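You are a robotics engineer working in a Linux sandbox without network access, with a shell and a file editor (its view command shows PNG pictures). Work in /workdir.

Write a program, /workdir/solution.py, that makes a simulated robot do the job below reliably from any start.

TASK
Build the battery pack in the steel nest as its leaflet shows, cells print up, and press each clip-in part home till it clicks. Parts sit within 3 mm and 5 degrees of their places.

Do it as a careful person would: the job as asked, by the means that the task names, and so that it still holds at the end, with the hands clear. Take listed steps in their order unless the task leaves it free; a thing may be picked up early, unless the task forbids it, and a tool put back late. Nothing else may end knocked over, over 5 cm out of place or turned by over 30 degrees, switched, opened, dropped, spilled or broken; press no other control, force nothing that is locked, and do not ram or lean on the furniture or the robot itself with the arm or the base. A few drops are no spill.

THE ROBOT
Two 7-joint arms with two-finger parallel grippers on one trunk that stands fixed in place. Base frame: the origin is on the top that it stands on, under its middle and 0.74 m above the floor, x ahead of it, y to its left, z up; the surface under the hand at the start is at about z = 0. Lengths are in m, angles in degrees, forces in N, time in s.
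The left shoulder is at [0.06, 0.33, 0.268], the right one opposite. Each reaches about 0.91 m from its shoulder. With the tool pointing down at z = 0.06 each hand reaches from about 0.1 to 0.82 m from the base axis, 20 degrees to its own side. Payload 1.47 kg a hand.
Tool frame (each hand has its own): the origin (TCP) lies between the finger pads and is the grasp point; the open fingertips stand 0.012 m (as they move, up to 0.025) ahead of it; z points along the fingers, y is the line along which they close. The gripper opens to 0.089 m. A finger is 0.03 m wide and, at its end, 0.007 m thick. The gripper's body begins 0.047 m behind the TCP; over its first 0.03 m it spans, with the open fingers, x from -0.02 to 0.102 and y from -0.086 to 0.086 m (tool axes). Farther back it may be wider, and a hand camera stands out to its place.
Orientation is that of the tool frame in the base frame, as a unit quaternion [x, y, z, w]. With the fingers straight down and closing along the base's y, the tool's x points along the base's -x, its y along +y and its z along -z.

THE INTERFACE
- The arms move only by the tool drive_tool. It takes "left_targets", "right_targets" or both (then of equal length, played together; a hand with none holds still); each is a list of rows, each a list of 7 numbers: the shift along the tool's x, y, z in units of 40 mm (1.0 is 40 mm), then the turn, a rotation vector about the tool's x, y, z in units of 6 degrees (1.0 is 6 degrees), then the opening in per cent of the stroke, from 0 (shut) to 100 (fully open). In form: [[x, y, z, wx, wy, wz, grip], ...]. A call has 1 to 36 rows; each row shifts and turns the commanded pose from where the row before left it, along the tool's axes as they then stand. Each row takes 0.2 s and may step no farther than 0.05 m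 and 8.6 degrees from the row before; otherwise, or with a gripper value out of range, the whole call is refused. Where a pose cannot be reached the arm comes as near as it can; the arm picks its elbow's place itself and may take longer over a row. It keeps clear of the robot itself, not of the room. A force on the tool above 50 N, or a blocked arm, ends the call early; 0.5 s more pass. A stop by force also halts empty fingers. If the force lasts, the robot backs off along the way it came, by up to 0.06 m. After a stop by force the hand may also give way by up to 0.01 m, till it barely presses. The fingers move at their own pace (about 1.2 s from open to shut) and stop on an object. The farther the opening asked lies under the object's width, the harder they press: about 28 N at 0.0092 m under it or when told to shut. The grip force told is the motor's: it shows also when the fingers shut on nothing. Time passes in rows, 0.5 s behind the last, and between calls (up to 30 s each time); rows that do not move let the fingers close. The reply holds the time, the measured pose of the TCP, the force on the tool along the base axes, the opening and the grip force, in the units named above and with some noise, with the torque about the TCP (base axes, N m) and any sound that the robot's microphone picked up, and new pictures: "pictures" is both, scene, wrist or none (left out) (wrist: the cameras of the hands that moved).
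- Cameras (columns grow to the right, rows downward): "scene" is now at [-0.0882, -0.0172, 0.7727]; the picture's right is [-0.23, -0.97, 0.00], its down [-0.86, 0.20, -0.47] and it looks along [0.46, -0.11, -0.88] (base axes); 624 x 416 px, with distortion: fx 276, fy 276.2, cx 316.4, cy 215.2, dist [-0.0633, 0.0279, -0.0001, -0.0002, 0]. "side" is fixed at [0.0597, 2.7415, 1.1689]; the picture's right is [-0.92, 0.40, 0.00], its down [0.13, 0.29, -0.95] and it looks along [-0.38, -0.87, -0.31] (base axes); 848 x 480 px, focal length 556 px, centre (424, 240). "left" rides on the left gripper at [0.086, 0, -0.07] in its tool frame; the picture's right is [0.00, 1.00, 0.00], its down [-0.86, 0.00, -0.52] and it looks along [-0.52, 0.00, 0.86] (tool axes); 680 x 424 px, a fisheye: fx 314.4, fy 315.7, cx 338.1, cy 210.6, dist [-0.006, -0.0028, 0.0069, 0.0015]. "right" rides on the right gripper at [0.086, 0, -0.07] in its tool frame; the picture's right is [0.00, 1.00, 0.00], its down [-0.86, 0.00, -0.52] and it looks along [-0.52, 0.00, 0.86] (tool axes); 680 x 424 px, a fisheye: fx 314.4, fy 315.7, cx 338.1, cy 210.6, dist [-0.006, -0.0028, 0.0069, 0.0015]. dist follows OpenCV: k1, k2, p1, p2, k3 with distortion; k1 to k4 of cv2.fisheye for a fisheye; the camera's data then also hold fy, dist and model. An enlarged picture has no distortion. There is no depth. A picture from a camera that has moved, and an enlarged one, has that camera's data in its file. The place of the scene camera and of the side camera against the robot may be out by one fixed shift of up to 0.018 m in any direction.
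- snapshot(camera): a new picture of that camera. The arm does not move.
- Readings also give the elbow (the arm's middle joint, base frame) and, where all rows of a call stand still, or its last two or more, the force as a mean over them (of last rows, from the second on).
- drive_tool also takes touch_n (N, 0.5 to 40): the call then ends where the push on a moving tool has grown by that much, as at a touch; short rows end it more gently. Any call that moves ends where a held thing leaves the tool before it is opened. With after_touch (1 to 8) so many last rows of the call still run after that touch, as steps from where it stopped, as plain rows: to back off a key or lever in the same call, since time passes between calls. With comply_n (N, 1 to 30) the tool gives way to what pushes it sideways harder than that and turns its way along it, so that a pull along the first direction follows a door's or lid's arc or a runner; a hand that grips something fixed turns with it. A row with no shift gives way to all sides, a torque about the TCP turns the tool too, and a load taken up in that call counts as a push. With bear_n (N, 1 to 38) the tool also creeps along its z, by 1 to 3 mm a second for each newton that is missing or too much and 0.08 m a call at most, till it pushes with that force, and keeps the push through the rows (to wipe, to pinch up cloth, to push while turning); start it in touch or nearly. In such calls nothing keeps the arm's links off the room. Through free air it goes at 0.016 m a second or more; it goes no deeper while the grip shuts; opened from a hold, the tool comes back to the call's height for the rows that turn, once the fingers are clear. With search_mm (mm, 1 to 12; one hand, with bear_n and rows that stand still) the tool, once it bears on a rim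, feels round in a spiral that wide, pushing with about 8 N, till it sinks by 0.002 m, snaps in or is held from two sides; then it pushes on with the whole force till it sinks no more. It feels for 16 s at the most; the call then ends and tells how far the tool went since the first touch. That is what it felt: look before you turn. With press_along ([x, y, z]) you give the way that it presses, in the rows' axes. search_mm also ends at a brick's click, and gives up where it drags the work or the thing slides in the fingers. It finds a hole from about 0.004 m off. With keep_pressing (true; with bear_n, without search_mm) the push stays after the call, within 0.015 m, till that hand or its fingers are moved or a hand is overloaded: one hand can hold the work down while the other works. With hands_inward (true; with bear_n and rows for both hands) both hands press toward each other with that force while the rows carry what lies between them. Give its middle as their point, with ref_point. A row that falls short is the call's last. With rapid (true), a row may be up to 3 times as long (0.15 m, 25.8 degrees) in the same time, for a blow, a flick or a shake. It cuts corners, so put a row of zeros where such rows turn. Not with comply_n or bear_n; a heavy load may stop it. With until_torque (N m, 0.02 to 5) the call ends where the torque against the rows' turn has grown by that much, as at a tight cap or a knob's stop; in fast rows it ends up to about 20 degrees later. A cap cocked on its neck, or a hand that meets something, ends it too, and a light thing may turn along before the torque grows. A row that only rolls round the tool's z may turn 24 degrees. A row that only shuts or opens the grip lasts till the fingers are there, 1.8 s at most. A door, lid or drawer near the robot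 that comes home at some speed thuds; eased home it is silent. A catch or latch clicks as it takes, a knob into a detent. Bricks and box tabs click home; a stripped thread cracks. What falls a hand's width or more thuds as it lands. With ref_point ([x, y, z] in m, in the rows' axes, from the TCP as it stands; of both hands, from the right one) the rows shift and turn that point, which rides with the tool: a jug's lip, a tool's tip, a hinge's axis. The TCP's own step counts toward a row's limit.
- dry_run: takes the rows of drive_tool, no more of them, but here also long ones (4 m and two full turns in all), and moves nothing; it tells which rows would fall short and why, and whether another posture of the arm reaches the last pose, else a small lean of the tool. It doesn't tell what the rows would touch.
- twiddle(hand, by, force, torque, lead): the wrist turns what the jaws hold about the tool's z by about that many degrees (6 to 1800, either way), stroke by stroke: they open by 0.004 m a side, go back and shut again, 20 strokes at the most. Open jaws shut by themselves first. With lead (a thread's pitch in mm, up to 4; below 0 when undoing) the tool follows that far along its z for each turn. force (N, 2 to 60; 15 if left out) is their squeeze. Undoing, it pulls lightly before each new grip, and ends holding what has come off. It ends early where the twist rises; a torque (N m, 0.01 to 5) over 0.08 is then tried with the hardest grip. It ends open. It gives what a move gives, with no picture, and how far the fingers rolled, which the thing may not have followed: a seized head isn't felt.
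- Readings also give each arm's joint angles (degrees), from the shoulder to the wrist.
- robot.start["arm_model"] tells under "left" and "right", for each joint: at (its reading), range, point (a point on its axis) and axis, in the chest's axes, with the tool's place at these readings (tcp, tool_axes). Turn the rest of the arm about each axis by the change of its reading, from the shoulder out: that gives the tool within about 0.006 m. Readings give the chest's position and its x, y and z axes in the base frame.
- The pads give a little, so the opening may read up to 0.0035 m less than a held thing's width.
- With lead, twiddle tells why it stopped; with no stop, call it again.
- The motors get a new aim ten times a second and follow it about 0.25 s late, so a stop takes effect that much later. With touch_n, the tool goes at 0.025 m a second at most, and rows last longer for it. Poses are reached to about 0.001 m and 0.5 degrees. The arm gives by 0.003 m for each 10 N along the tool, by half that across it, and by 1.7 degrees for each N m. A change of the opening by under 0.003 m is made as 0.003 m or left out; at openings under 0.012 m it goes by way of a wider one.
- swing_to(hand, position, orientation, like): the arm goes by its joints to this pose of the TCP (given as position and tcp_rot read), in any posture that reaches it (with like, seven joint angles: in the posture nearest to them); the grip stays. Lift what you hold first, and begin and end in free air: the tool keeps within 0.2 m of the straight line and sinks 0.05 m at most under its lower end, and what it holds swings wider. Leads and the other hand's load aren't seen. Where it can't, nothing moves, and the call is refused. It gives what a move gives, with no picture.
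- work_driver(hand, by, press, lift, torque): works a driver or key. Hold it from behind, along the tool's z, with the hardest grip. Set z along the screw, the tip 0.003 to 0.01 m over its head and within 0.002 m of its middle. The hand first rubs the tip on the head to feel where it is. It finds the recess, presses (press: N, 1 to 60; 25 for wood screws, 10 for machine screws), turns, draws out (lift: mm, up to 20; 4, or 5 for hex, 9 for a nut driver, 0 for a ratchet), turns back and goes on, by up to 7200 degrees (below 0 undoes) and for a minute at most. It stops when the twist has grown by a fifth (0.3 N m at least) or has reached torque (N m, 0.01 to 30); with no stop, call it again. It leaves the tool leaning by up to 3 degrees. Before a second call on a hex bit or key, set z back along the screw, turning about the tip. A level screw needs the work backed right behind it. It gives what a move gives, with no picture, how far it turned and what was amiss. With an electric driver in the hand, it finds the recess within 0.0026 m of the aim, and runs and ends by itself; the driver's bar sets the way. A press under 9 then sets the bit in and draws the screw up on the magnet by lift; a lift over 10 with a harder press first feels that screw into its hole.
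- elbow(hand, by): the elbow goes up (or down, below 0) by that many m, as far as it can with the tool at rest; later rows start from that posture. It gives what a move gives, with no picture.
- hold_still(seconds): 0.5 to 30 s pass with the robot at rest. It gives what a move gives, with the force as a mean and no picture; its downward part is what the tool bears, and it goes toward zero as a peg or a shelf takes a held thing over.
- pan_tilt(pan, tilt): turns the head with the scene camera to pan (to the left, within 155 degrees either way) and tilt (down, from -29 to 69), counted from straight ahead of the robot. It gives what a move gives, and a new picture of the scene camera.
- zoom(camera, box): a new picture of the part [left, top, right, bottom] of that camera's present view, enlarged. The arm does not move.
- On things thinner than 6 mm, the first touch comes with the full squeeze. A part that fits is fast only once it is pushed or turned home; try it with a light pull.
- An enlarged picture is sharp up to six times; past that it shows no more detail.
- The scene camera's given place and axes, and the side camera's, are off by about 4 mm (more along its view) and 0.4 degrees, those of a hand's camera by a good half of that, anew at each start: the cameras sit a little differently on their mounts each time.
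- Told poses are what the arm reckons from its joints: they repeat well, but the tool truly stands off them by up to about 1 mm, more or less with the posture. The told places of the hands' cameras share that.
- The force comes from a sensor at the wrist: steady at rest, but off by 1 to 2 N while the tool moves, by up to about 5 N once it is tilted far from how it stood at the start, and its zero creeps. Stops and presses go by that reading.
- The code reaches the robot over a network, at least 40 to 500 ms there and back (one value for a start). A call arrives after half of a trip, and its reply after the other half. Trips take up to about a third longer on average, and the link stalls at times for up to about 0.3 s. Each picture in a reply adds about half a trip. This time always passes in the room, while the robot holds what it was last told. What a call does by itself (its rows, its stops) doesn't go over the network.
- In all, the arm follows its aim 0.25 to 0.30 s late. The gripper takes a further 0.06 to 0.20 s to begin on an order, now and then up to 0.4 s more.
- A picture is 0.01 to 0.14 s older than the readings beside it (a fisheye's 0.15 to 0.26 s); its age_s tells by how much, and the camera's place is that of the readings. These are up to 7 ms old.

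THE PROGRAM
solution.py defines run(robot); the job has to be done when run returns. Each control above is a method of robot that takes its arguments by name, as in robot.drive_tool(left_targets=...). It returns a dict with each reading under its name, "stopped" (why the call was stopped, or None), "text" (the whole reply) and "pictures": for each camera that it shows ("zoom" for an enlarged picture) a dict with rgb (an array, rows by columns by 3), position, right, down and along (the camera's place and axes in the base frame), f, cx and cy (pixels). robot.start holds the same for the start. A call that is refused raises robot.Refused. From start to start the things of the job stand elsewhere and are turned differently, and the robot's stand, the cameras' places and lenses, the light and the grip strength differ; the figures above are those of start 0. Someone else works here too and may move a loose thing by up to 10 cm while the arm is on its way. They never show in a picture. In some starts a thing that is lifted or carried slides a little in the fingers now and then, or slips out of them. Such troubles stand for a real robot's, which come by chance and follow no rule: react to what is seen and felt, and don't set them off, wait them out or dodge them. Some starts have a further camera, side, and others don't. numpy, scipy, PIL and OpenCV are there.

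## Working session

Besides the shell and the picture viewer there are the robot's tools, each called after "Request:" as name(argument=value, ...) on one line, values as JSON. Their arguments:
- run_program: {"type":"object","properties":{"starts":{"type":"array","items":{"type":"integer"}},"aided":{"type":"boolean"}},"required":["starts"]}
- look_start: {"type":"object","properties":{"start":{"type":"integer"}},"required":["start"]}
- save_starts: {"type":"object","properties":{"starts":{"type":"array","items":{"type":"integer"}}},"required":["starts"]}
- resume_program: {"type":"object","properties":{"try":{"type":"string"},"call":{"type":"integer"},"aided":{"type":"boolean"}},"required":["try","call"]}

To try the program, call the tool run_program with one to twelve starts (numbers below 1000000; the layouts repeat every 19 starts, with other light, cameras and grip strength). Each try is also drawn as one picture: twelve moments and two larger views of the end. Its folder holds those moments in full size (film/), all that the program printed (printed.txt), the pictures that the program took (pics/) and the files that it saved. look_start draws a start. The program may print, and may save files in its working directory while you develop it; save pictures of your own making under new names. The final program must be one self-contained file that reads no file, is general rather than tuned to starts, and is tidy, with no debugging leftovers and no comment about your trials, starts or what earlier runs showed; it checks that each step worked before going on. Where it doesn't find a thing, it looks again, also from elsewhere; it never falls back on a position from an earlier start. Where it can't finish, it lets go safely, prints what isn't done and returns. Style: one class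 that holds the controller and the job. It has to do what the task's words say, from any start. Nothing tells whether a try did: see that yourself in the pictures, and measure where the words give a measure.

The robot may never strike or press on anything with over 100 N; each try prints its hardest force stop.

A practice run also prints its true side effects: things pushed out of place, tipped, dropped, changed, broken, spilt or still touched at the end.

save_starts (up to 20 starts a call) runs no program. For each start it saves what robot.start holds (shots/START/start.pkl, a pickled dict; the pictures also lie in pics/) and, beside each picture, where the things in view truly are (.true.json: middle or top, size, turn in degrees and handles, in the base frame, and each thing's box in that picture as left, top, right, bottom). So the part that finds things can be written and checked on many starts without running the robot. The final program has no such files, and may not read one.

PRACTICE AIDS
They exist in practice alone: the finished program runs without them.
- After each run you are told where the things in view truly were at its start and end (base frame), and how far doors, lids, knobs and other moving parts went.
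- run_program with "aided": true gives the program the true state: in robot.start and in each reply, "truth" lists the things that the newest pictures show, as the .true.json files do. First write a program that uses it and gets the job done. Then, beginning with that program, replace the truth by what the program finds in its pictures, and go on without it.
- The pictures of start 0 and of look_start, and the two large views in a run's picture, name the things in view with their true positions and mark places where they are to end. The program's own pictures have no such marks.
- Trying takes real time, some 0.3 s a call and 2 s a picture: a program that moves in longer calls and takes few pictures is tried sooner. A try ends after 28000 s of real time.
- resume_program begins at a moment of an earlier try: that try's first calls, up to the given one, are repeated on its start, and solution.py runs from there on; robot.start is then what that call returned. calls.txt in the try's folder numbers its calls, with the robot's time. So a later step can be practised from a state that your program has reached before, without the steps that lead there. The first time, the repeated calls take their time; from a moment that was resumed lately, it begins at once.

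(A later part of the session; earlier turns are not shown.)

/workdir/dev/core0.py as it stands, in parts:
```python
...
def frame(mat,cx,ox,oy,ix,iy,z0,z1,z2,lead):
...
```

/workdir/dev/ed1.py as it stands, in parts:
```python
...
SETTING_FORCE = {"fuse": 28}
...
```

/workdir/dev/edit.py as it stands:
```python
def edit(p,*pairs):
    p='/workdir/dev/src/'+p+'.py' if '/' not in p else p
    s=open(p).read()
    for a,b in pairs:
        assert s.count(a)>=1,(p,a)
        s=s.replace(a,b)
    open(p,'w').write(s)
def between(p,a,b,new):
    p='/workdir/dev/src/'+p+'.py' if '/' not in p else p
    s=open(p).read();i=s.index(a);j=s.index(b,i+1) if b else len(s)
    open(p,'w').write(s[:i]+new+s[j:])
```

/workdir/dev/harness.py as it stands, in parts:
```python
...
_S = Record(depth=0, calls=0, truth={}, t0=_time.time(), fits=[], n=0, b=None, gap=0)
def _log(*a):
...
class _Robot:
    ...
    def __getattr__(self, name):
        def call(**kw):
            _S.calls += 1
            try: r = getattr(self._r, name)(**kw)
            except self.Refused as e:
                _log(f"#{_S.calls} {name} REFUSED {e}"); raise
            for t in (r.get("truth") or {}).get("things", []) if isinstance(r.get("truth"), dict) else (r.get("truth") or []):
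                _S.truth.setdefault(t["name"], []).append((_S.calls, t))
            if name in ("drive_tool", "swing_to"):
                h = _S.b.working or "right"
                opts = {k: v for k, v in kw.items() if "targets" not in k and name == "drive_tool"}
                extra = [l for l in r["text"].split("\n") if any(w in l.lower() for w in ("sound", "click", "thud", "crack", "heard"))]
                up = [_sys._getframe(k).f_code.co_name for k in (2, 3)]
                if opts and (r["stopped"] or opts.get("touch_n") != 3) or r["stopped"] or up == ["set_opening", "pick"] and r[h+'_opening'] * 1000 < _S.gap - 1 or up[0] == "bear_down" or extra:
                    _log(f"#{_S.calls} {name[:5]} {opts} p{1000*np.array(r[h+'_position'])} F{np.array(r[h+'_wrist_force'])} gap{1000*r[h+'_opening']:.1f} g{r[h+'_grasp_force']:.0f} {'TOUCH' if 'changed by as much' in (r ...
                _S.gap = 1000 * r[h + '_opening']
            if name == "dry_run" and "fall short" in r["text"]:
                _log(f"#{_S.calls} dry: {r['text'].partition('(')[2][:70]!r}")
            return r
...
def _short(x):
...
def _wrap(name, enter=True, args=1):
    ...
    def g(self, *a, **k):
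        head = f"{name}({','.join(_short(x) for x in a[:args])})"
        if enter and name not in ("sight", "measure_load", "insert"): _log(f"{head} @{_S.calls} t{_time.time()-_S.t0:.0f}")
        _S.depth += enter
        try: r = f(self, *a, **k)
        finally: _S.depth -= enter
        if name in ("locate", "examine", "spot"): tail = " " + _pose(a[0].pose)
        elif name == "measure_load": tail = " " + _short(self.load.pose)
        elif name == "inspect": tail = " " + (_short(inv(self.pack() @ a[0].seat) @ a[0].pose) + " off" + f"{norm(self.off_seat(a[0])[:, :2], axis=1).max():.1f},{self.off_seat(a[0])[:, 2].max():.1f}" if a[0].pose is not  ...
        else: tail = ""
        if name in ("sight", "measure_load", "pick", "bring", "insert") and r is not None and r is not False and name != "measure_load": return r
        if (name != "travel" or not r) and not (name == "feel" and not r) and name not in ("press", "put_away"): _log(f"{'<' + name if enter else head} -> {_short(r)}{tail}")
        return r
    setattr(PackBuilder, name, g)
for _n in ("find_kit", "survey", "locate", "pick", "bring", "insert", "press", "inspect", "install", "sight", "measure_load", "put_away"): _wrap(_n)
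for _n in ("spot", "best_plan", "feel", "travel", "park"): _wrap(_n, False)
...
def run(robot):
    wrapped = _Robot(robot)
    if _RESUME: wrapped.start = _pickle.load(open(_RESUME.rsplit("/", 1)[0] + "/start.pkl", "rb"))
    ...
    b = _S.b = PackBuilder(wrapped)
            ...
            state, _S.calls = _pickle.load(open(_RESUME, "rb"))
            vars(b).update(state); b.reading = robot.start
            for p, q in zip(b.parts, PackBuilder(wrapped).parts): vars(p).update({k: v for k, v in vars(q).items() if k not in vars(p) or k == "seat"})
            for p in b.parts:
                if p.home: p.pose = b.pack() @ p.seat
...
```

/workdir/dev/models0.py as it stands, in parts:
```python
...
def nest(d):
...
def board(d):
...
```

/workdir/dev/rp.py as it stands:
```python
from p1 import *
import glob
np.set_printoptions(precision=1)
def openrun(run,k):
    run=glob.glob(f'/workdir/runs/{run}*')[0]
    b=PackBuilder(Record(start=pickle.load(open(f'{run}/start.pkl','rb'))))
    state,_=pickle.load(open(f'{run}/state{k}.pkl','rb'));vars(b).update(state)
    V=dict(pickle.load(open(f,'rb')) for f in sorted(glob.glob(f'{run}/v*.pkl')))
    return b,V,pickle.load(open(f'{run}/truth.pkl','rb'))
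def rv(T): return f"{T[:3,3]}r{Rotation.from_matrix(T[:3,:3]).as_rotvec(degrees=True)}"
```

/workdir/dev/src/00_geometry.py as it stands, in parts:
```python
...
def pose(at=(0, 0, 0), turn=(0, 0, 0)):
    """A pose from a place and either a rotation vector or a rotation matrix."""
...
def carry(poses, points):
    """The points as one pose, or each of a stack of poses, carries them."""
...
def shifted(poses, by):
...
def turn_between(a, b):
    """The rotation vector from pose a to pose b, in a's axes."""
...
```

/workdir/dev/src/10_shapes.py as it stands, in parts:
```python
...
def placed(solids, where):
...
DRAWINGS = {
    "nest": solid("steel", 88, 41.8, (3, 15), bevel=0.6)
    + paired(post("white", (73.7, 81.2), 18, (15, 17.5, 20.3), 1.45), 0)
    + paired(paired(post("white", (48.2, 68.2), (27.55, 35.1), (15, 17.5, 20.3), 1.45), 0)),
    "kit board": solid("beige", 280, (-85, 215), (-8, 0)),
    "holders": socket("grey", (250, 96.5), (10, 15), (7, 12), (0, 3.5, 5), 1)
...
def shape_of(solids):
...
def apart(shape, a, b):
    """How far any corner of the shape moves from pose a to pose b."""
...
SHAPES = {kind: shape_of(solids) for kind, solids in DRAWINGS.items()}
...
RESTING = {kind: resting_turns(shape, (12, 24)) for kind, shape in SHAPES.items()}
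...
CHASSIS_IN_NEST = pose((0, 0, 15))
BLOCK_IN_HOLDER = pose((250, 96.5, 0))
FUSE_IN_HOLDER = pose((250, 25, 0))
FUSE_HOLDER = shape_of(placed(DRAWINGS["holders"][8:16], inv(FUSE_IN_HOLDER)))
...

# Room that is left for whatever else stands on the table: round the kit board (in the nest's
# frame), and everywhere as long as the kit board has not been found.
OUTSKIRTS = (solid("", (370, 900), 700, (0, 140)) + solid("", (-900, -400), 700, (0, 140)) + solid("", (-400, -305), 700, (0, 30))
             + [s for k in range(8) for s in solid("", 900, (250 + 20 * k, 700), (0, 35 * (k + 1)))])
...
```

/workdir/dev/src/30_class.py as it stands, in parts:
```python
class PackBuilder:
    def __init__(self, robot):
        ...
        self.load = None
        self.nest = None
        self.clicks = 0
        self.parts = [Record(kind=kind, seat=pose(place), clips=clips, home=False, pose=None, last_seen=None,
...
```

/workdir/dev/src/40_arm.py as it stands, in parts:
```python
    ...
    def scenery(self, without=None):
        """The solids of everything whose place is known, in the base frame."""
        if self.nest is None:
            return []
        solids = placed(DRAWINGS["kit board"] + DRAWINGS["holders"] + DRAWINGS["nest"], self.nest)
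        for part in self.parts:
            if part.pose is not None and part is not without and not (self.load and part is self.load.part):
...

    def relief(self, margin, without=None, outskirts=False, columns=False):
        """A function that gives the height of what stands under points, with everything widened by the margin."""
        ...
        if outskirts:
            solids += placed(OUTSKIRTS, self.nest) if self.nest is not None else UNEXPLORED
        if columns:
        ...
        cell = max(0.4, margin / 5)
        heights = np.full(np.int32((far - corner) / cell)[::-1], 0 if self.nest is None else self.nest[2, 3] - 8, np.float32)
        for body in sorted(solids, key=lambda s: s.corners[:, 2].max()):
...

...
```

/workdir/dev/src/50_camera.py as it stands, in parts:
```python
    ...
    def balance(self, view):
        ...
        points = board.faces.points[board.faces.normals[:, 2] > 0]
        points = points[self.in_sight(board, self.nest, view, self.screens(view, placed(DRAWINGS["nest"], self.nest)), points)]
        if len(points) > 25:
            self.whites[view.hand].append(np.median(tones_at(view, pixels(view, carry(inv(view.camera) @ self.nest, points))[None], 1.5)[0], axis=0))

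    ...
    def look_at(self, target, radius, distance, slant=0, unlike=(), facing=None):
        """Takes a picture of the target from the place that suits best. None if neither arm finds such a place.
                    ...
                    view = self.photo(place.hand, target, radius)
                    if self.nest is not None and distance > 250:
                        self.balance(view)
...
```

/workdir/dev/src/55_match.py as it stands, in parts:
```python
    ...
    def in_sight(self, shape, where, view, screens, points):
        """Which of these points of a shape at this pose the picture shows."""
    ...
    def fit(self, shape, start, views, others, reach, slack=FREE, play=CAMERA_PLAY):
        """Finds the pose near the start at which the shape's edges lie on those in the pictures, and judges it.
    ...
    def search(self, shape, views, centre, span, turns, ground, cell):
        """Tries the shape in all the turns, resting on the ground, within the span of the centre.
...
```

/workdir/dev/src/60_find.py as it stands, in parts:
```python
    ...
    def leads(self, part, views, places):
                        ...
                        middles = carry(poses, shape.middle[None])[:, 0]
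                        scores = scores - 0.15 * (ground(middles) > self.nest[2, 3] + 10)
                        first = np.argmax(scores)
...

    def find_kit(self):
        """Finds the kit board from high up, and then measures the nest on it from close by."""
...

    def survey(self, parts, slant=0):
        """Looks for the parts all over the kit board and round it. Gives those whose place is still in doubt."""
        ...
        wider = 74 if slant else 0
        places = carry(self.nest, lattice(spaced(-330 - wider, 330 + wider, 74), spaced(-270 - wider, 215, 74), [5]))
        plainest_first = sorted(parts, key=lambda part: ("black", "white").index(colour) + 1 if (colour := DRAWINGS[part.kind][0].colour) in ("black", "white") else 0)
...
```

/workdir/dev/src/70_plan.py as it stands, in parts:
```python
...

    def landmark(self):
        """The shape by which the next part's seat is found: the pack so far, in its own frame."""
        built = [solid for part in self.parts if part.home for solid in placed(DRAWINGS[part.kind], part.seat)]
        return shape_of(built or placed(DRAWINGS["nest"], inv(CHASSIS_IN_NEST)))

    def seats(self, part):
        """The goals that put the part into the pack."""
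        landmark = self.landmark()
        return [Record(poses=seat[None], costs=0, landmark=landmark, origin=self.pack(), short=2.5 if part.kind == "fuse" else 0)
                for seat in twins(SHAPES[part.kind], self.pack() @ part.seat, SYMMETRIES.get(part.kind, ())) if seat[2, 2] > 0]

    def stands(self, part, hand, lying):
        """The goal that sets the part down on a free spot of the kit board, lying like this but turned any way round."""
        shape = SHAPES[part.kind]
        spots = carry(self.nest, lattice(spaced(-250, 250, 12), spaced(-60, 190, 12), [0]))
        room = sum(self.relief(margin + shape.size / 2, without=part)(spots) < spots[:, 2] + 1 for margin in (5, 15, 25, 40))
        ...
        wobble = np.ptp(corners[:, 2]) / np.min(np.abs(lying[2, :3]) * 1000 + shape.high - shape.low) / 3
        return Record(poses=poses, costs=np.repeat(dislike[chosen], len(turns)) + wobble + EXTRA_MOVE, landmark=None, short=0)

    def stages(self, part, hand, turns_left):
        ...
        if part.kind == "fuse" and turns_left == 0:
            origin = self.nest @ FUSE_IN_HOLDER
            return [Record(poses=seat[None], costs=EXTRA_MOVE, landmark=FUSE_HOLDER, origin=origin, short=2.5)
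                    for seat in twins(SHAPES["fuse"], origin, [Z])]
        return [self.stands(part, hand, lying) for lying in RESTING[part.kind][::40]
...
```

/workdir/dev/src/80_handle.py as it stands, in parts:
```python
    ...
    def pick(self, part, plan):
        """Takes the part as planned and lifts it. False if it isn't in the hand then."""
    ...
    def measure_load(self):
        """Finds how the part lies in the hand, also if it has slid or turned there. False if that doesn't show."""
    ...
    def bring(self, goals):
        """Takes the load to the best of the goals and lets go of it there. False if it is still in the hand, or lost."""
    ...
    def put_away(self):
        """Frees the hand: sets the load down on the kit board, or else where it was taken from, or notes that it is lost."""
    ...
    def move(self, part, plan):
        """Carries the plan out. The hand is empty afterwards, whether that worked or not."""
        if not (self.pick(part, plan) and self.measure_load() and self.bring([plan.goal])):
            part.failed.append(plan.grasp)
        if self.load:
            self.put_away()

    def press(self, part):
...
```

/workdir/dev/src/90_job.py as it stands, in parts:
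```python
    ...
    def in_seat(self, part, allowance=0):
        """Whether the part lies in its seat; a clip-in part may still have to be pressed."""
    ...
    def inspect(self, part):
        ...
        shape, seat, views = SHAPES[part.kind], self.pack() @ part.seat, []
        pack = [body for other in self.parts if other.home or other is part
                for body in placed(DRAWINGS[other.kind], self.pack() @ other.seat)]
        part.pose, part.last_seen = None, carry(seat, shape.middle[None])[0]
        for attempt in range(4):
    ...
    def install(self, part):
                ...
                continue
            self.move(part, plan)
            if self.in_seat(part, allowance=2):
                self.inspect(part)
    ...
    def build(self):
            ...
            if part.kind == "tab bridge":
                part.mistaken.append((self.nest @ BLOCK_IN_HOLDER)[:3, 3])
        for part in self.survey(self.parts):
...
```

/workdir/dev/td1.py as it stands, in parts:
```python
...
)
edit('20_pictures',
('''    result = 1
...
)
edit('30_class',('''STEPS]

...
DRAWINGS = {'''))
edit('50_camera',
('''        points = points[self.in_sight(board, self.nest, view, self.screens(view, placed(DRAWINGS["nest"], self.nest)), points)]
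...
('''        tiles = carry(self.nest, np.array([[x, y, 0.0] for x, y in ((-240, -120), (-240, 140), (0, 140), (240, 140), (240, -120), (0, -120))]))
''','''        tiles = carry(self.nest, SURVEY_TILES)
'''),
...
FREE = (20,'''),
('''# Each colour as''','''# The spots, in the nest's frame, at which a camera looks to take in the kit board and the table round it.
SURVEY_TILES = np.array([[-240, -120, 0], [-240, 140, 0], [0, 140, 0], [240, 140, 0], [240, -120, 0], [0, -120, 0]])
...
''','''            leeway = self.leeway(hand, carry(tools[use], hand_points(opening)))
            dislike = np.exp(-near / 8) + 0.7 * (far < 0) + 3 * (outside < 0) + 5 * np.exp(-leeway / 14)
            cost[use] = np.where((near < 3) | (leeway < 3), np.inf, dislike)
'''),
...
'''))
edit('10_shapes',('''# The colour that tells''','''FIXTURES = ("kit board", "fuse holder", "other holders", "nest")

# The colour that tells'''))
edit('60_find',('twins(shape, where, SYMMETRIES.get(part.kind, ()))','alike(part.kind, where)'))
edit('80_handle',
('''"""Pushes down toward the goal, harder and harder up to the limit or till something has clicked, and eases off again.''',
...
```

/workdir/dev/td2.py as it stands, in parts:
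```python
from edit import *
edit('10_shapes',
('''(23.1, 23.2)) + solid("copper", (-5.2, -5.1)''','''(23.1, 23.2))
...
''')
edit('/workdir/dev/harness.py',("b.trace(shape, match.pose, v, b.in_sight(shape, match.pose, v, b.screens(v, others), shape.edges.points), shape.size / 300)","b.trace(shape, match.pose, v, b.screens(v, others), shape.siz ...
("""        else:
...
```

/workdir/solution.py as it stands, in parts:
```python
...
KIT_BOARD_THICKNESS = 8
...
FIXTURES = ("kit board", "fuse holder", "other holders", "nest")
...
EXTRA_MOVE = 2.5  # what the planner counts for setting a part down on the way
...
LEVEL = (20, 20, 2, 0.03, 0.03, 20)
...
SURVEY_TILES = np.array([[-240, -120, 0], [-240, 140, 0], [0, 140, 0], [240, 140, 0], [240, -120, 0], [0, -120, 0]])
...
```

```bash
cd /workdir/dev; cat > td3.py <<'EOF'
from edit import *
edit('30_class',('''        self.nest = None
''','''        self.board = None
        self.nest = None
'''))
edit('10_shapes',('''FIXTURES = ("kit board", "fuse holder", "other holders", "nest")
''','''# What is fixed to the kit board. Its frame has its origin under the nest's usual place.
BOARD_SOLIDS = DRAWINGS["kit board"] + DRAWINGS["fuse holder"] + DRAWINGS["other holders"]
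'''),
('''round the kit board (in the nest's
# frame), and everywhere as long as the kit board has not been found.''','''round the kit board (in its frame),
# and everywhere as long as the kit board has not been found.'''))
edit('20_pictures',("in the nest's frame, at which a camera looks to take in the kit board and the table round it.","in the kit board's frame, at which a camera looks to take in the board and the table round it."))
edit('40_arm',
('''        if self.nest is None:
            return []
        solids = placed([body for kind in FIXTURES for body in DRAWINGS[kind]], self.nest)
''','''        if self.board is None:
            return []
        solids = placed(BOARD_SOLIDS, self.board) + placed(DRAWINGS["nest"], self.nest)
'''),
('placed(OUTSKIRTS, self.nest) if self.nest is not None','placed(OUTSKIRTS, self.board) if self.board is not None'),
('0 if self.nest is None else self.nest[2, 3]','0 if self.board is None else self.board[2, 3]'))
edit('50_camera',
('self.in_sight(board, self.nest,','self.in_sight(board, self.board,'),
('inv(view.camera) @ self.nest','inv(view.camera) @ self.board'),
('if self.nest is not None and','if self.board is not None and'))
edit('60_find',
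('> self.nest[2, 3] + 10','> self.board[2, 3] + 10'),
('carry(self.nest, SURVEY_TILES)','carry(self.board, SURVEY_TILES)'),
('places = carry(self.nest,','places = carry(self.board,'))
between('60_find','    def find_kit(','    def survey(','''    def measure_nest(self, near):
        """The nest's pose, measured from close by. None if it doesn't stand near the given pose."""
        views, pack = [], placed(self.built(), near @ CHASSIS_IN_NEST)
        for _ in range(3):
            views += filter(None, [self.look_at(near[:3, 3] + 15 * Z, 105, 260, 25, views)])
        match = self.fit(SHAPES["nest"], near, views, pack, 6, LEVEL)
        return pose(match.pose[:3, 3], turn_between(np.eye(4), match.pose)[2] * Z) if match.edges > 0.6 else None

    def find_kit(self):
        """Finds the kit board from high up, and then measures the nest on it from close by."""
        for place in np.array([[300.0, y, 0] for y in (-200, -480, 100, -340, -50, 400)]):
            view = self.look_at(place, 330, 560)
            if view is None:
                continue
            start = self.search(SHAPES["kit"], [view], place, 240, RESTING["kit"], self.relief(0), 6)[1][0]
            match = self.fit(SHAPES["kit"], start, [view], [], 12, LEVEL)
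            if match.evidence > 0.6:
                self.board = self.nest = shifted(match.pose, (KIT_BOARD_THICKNESS - match.pose[2, 3]) * Z)
                self.board = self.nest = self.measure_nest(self.nest)
                if self.nest is not None:
                    return True
        return False

    def follow_nest(self):
        """The nest stands loose: finds it again, where it was or else round there, in case it has been pushed."""
        found = self.measure_nest(self.nest)
        view = self.look_at(self.nest[:3, 3], 230, 480) if found is None else None
        if view:
            shape = shape_of(DRAWINGS["nest"] + placed(self.built(), CHASSIS_IN_NEST))
            turns = np.array([pose(turn=yaw * Z) @ pose(turn=self.nest[:3, :3]) for yaw in range(-60, 61, 3)])
            start = self.search(shape, [view], self.nest[:3, 3], 130, turns @ pose(-shape.middle),
                                lambda points: np.full(points.shape[:-1], self.nest[2, 3] + shape.low[2]), 4)[1][0]
            found = self.measure_nest(self.fit(shape, start, [view], [], 8, LEVEL).pose)
        if found is not None:
            found[2, 3] = self.nest[2, 3]
            if apart(SHAPES["nest"], found, self.nest) > 1.5:
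                self.nest = found
        for part in self.parts:
            if part.home:
                part.pose = self.pack() @ part.seat

''')
edit('70_plan',
('''    def landmark(self):
        """The shape by which the next part's seat is found: the pack so far, in its own frame."""
        built = [solid for part in self.parts if part.home for solid in placed(DRAWINGS[part.kind], part.seat)]
        return shape_of(built or placed(DRAWINGS["nest"], inv(CHASSIS_IN_NEST)))

''','''    def built(self):
        """The solids of the pack so far, in its own frame."""
        return [body for part in self.parts if part.home for body in placed(DRAWINGS[part.kind], part.seat)]

'''),
('''        """The goals that put the part into the pack."""
        landmark, short = self.landmark(), 2.5 if part.kind in SETTING_FORCE else 0
        return [Record(poses=seat[None], costs=0, landmark=landmark, origin=self.pack(), short=short)
''','''        """The goals that put the part into the pack.

        A goal holds the poses that would do and their costs, the shape by which the place is
        found with that shape's pose, and how far above its pose the part may come to rest.
        """
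        landmark = shape_of(self.built() or placed(DRAWINGS["nest"], inv(CHASSIS_IN_NEST)))
        short = 2.5 if part.kind in SETTING_FORCE else 0
        return [Record(poses=seat[None], costs=0, landmark=landmark, origin=self.pack(), short=short, final=True)
'''),
('spots = carry(self.nest,','spots = carry(self.board,'),
('landmark=None, short=0)','landmark=None, short=0, final=False)'),
('origin = self.nest @ FUSE_IN_HOLDER','origin = self.board @ FUSE_IN_HOLDER'),
('''            return [Record(poses=seat[None], costs=EXTRA_MOVE, landmark=FUSE_HOLDER, origin=origin, short=2.5)
''','''            return [Record(poses=seat[None], costs=EXTRA_MOVE, landmark=FUSE_HOLDER, origin=origin, short=2.5,
                           final=False)
'''),
('''short=2.5,
                           final=False)
                    for seat in''','''short=2.5,
                           final=False) for seat in'''),
('''            dislike = np.exp(-near / 8) + 0.7 * (far < 0) + 3 * (outside < 0) + 5 * np.exp(-leeway / 14)
''','''            dislike = np.exp(-near / 8) + 0.7 * (far < 0) + 5 * np.exp(-leeway / 14)
            dislike += (outside < 0) * (2.5 - outside / 12)
'''))
edit('80_handle',
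('''        """Carries the plan out. The hand is empty afterwards, whether that worked or not."""
        if not (self.pick(part, plan) and self.measure_load() and self.bring([plan.goal])):
            part.failed.append(plan.grasp)
        if self.load:
            self.put_away()
''','''        """Carries the plan out. False if that went wrong; the hand is empty afterwards in any case."""
        if self.pick(part, plan) and self.measure_load() and self.bring([plan.goal]):
            return True
        part.failed.append(plan.grasp)
        if self.load:
            self.put_away()
        return False
'''))
edit('90_job',
('''        pack = [body for other in self.parts if other.home or other is part
                for body in placed(DRAWINGS[other.kind], self.pack() @ other.seat)]
''','''        pack = placed(self.built(), self.pack()) + placed(shape.solids, seat)
'''),
('''            self.move(part, plan)
''','''            if not self.move(part, plan) or plan.goal.final and not self.in_seat(part, allowance=-0.5):
                self.follow_nest()
'''),
('(self.nest @ BLOCK_IN_HOLDER)','(self.board @ BLOCK_IN_HOLDER)'))
edit('/workdir/dev/harness.py',
('"measure_load", "put_away"): _wrap(_n)','"measure_load", "put_away", "follow_nest"): _wrap(_n)'),
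('''        elif name == "measure_load": tail''','''        elif name == "follow_nest": tail = " " + _short(inv(self.board) @ self.nest)
        elif name == "measure_load": tail'''),
('''            vars(b).update(state); b.reading = robot.start
''','''            vars(b).update(state); b.reading = robot.start
            if b.board is None: b.board = b.nest
'''),
('''                _S.gap = 1000''','''                if r[h + "_elbow"][2] < 0.3: _log(f"#{_S.calls} ELBOW {1000*np.array(r[h+'_elbow'])} j{np.array(r[h+'_joint angles'])}")
                _S.gap = 1000'''))
edit('/workdir/dev/rp.py',("vars(b).update(state)","vars(b).update(state);b.board=b.nest if b.board is None else b.board"))
EOF
python td3.py; grep -n "self\.nest" src/*.py | cut -c1-170; awk 'length>120{print FILENAME":"FNR": "$0}' src/*.py
```

```text
src/30_class.py:17:        self.nest = None
src/40_arm.py:232:        solids = placed(BOARD_SOLIDS, self.board) + placed(DRAWINGS["nest"], self.nest)
src/50_camera.py:35:        screens = self.screens(view, placed(DRAWINGS["nest"], self.nest))
src/60_find.py:94:                self.board = self.nest = shifted(match.pose, (KIT_BOARD_THICKNESS - match.pose[2, 3]) * Z)
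src/60_find.py:95:                self.board = self.nest = self.measure_nest(self.nest)
src/60_find.py:96:                if self.nest is not None:
src/60_find.py:102:        found = self.measure_nest(self.nest)
src/60_find.py:103:        view = self.look_at(self.nest[:3, 3], 230, 480) if found is None else None
src/60_find.py:106:            turns = np.array([pose(turn=yaw * Z) @ pose(turn=self.nest[:3, :3]) for yaw in range(-60, 61, 3)])
src/60_find.py:107:            start = self.search(shape, [view], self.nest[:3, 3], 130, turns @ pose(-shape.middle),
src/60_find.py:108:                                lambda points: np.full(points.shape[:-1], self.nest[2, 3] + shape.low[2]), 4)[1][0]
src/60_find.py:111:            found[2, 3] = self.nest[2, 3]
src/60_find.py:112:            if apart(SHAPES["nest"], found, self.nest) > 1.5:
src/60_find.py:113:                self.nest = found
src/70_plan.py:5:        return self.nest @ CHASSIS_IN_NEST
src/80_handle.py:147:        aims = [shifted(target, self.nest[:3, :3] @ offset) for offset in PROBES]
src/90_job.py:28:            aligned = self.fit(SHAPES["nest"], self.nest, views[-2:], pack, 4, FIXED, MOUNT_PLAY).views
```

```bash
cd /workdir/dev; ls; ls src; wc -l src/*; cat src/90_job*
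```

```text
a.png
a_dry.py
a_dry2.py
a_dry3.py
b.png
b1.py
b2.py
b3.py
b4.py
base0.py
body_d.pkl
bund.py
bundle.py
cal.pkl
cal2.pkl
core0.py
data.py
dry_feat.pkl
e1.py
e10.py
e2.py
e3.py
e4.py
e5.py
e6.py
e7.py
e8.py
e9.py
ed1.py
ed2.py
ed3.py
edit.py
fit1.py
fit2.py
fits0.pkl
fits1.pkl
harness.py
inhand.pkl
lg.sh
lst.py
m0.png
m1.png
mj.py
mk.py
mkx.sh
ml.py
mlog.py
models0.py
mont.py
o0.txt
o1.txt
old55.py
p1.py
p10.py
p11.py
p12.py
p13.py
p13_0.txt
p13_1.txt
p13f.py
p14.py
p15.py
p16.py
p17.py
p18.py
p19.py
p2.py
p20.py
p21.py
p22.py
p23.py
p24.py
p25.py
p26.py
p3.py
p4.py
p5.py
p6.py
p7.py
p8.py
p9.py
q1.py
q2.py
q3.py
q4.py
q5.py
q6.py
r3.py
rect.py
rect2.py
rp.py
scenes.pkl
src
src_014
src_017
src_022
src_034
st1.py
st2.py
st3.py
st4.py
st5.py
st6.py
t_body.py
t_collect.py
t_dry.py
t_dry2.py
t_fing.py
t_fuse.py
t_pole.py
t_reach.py
t_tour.py
td1.py
td2.py
td3.py
v.txt
white.pkl
00_geometry.py
10_shapes.py
15_grips.py
20_pictures.py
30_class.py
40_arm.py
50_camera.py
55_match.py
60_find.py
70_plan.py
80_handle.py
90_job.py
    78 src/00_geometry.py
   288 src/10_shapes.py
   120 src/15_grips.py
   131 src/20_pictures.py
    21 src/30_class.py
   261 src/40_arm.py
    88 src/50_camera.py
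   139 src/55_match.py
   171 src/60_find.py
   161 src/70_plan.py
   261 src/80_handle.py
   109 src/90_job.py
  1828 total
    # -------------------------------------------------------------------------------- the job

    def off_seat(self, part):
        """How far each of the part's corners is from its place."""
        shape, seat = SHAPES[part.kind], self.pack() @ part.seat
        offs = [carry(twin, shape.corners) - carry(seat, shape.corners) for twin in alike(part.kind, part.pose)]
        return min(offs, key=norm)

    def in_seat(self, part, allowance=0):
        """Whether the part lies in its seat; a clip-in part may still have to be pressed."""
        if part.pose is None:
            return False
        off = self.off_seat(part)
        sideways = norm(off[:, :2], axis=1)
        if part.kind in SETTING_FORCE:
            sideways *= 1 - 0.03 * SHAPES[part.kind].corners[:, 2]
        return sideways.max() < 2.8 + allowance and off[:, 2].max() < SLACK[part.kind] + 1.2 + allowance

    def inspect(self, part):
        """Measures the part in the pack against the nest, from two sides. It has no pose then if it isn't there."""
        shape, seat, views = SHAPES[part.kind], self.pack() @ part.seat, []
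        pack = placed(self.built(), self.pack()) + placed(shape.solids, seat)
        part.pose, part.last_seen = None, carry(seat, shape.middle[None])[0]
        for attempt in range(4):
            views += filter(None, [self.look_at(part.last_seen, max(70, shape.size / 2 + 25), 230, 35, views)])
            if attempt == 0 or not views:
                continue
            aligned = self.fit(SHAPES["nest"], self.nest, views[-2:], pack, 4, FIXED, MOUNT_PLAY).views
            starts, slack = [shifted(seat, rise * Z) for rise in (0, 2, 4, 7)], (1.5, 1.5, 2, 3, 3, 3)
            match = max((self.fit(shape, start, aligned, self.scenery(), 2.5, slack, FIXED) for start in starts),
                        key=lambda match: match.evidence)
            if match.edges > 0.6 and match.colour > 0.45:
                part.pose = match.pose
            if part.pose is not None or match.edges < 0.35:
                return

    def secure(self, part, clicks):
        """Presses the part if it stands in its socket and hasn't clicked since that count. True if it is home then."""
        if part.clips and self.clicks == clicks and self.in_seat(part):
            self.press(part)
            self.inspect(part)
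        if part.clips:
            part.home = self.clicks > clicks or self.in_seat(part) and self.off_seat(part)[:, 2].mean() < 0.6
        else:
            part.home = self.in_seat(part)
        if part.home:
            part.pose = self.pack() @ part.seat
        return part.home

    def neighbours(self, part):
        """The loose parts that are thought to lie near this one."""
        loose = [other for other in self.parts if other is not part and not other.home and other.pose is not None]
        return [other for other in loose if norm(self.middle_of(other) - self.middle_of(part))
                < 60 + (SHAPES[other.kind].size + SHAPES[part.kind].size) / 2]

    def install(self, part):
        """Brings the part into its seat, by way of other places if need be, and makes sure that it is home."""
        blocked = 0
        for _ in range(16):
            if blocked > 2 or not self.locate(part) or self.secure(part, self.clicks):
                break
            if part.pose is None:
                continue
            plan, clicks = self.best_plan(part), self.clicks
            if plan is None:
                blocked += 1
                for other in self.neighbours(part):
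                    self.locate(other)
                continue
            if not self.move(part, plan) or plan.goal.final and not self.in_seat(part, allowance=-0.5):
                self.follow_nest()
            if self.in_seat(part, allowance=2):
                self.inspect(part)
                if self.secure(part, clicks):
                    break
        return part.home

    def build(self):
        """Finds everything and then installs the parts in the leaflet's order, as long as each one gets home."""
        if not self.find_kit():
            return
        bridge = next(part for part in self.parts if part.kind == "tab bridge")
        bridge.mistaken.append((self.board @ BLOCK_IN_HOLDER)[:3, 3])  # the block's holder looks much like it
        for part in self.survey(self.parts):
            self.locate(part)
        for part in self.parts:
            if not self.install(part):
                return

    def stand_clear(self):
        """Sets down whatever is still held and takes the hand away from the work."""
        if self.load:
            self.put_away()
        if self.working:
            self.park(self.working)

    def run(self):
        """Does the job and leaves the hands empty and clear, however far it got."""
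        for stage in (self.build, self.stand_clear):
            try:
                stage()
            except (self.robot.Refused, ValueError) as trouble:
                print("Stopped:", trouble)
        left = [part.kind for part in self.parts if not part.home]
        print("Not done: " + ", ".join(left) if left else "The pack is built.")


def run(robot):
    PackBuilder(robot).run()
```

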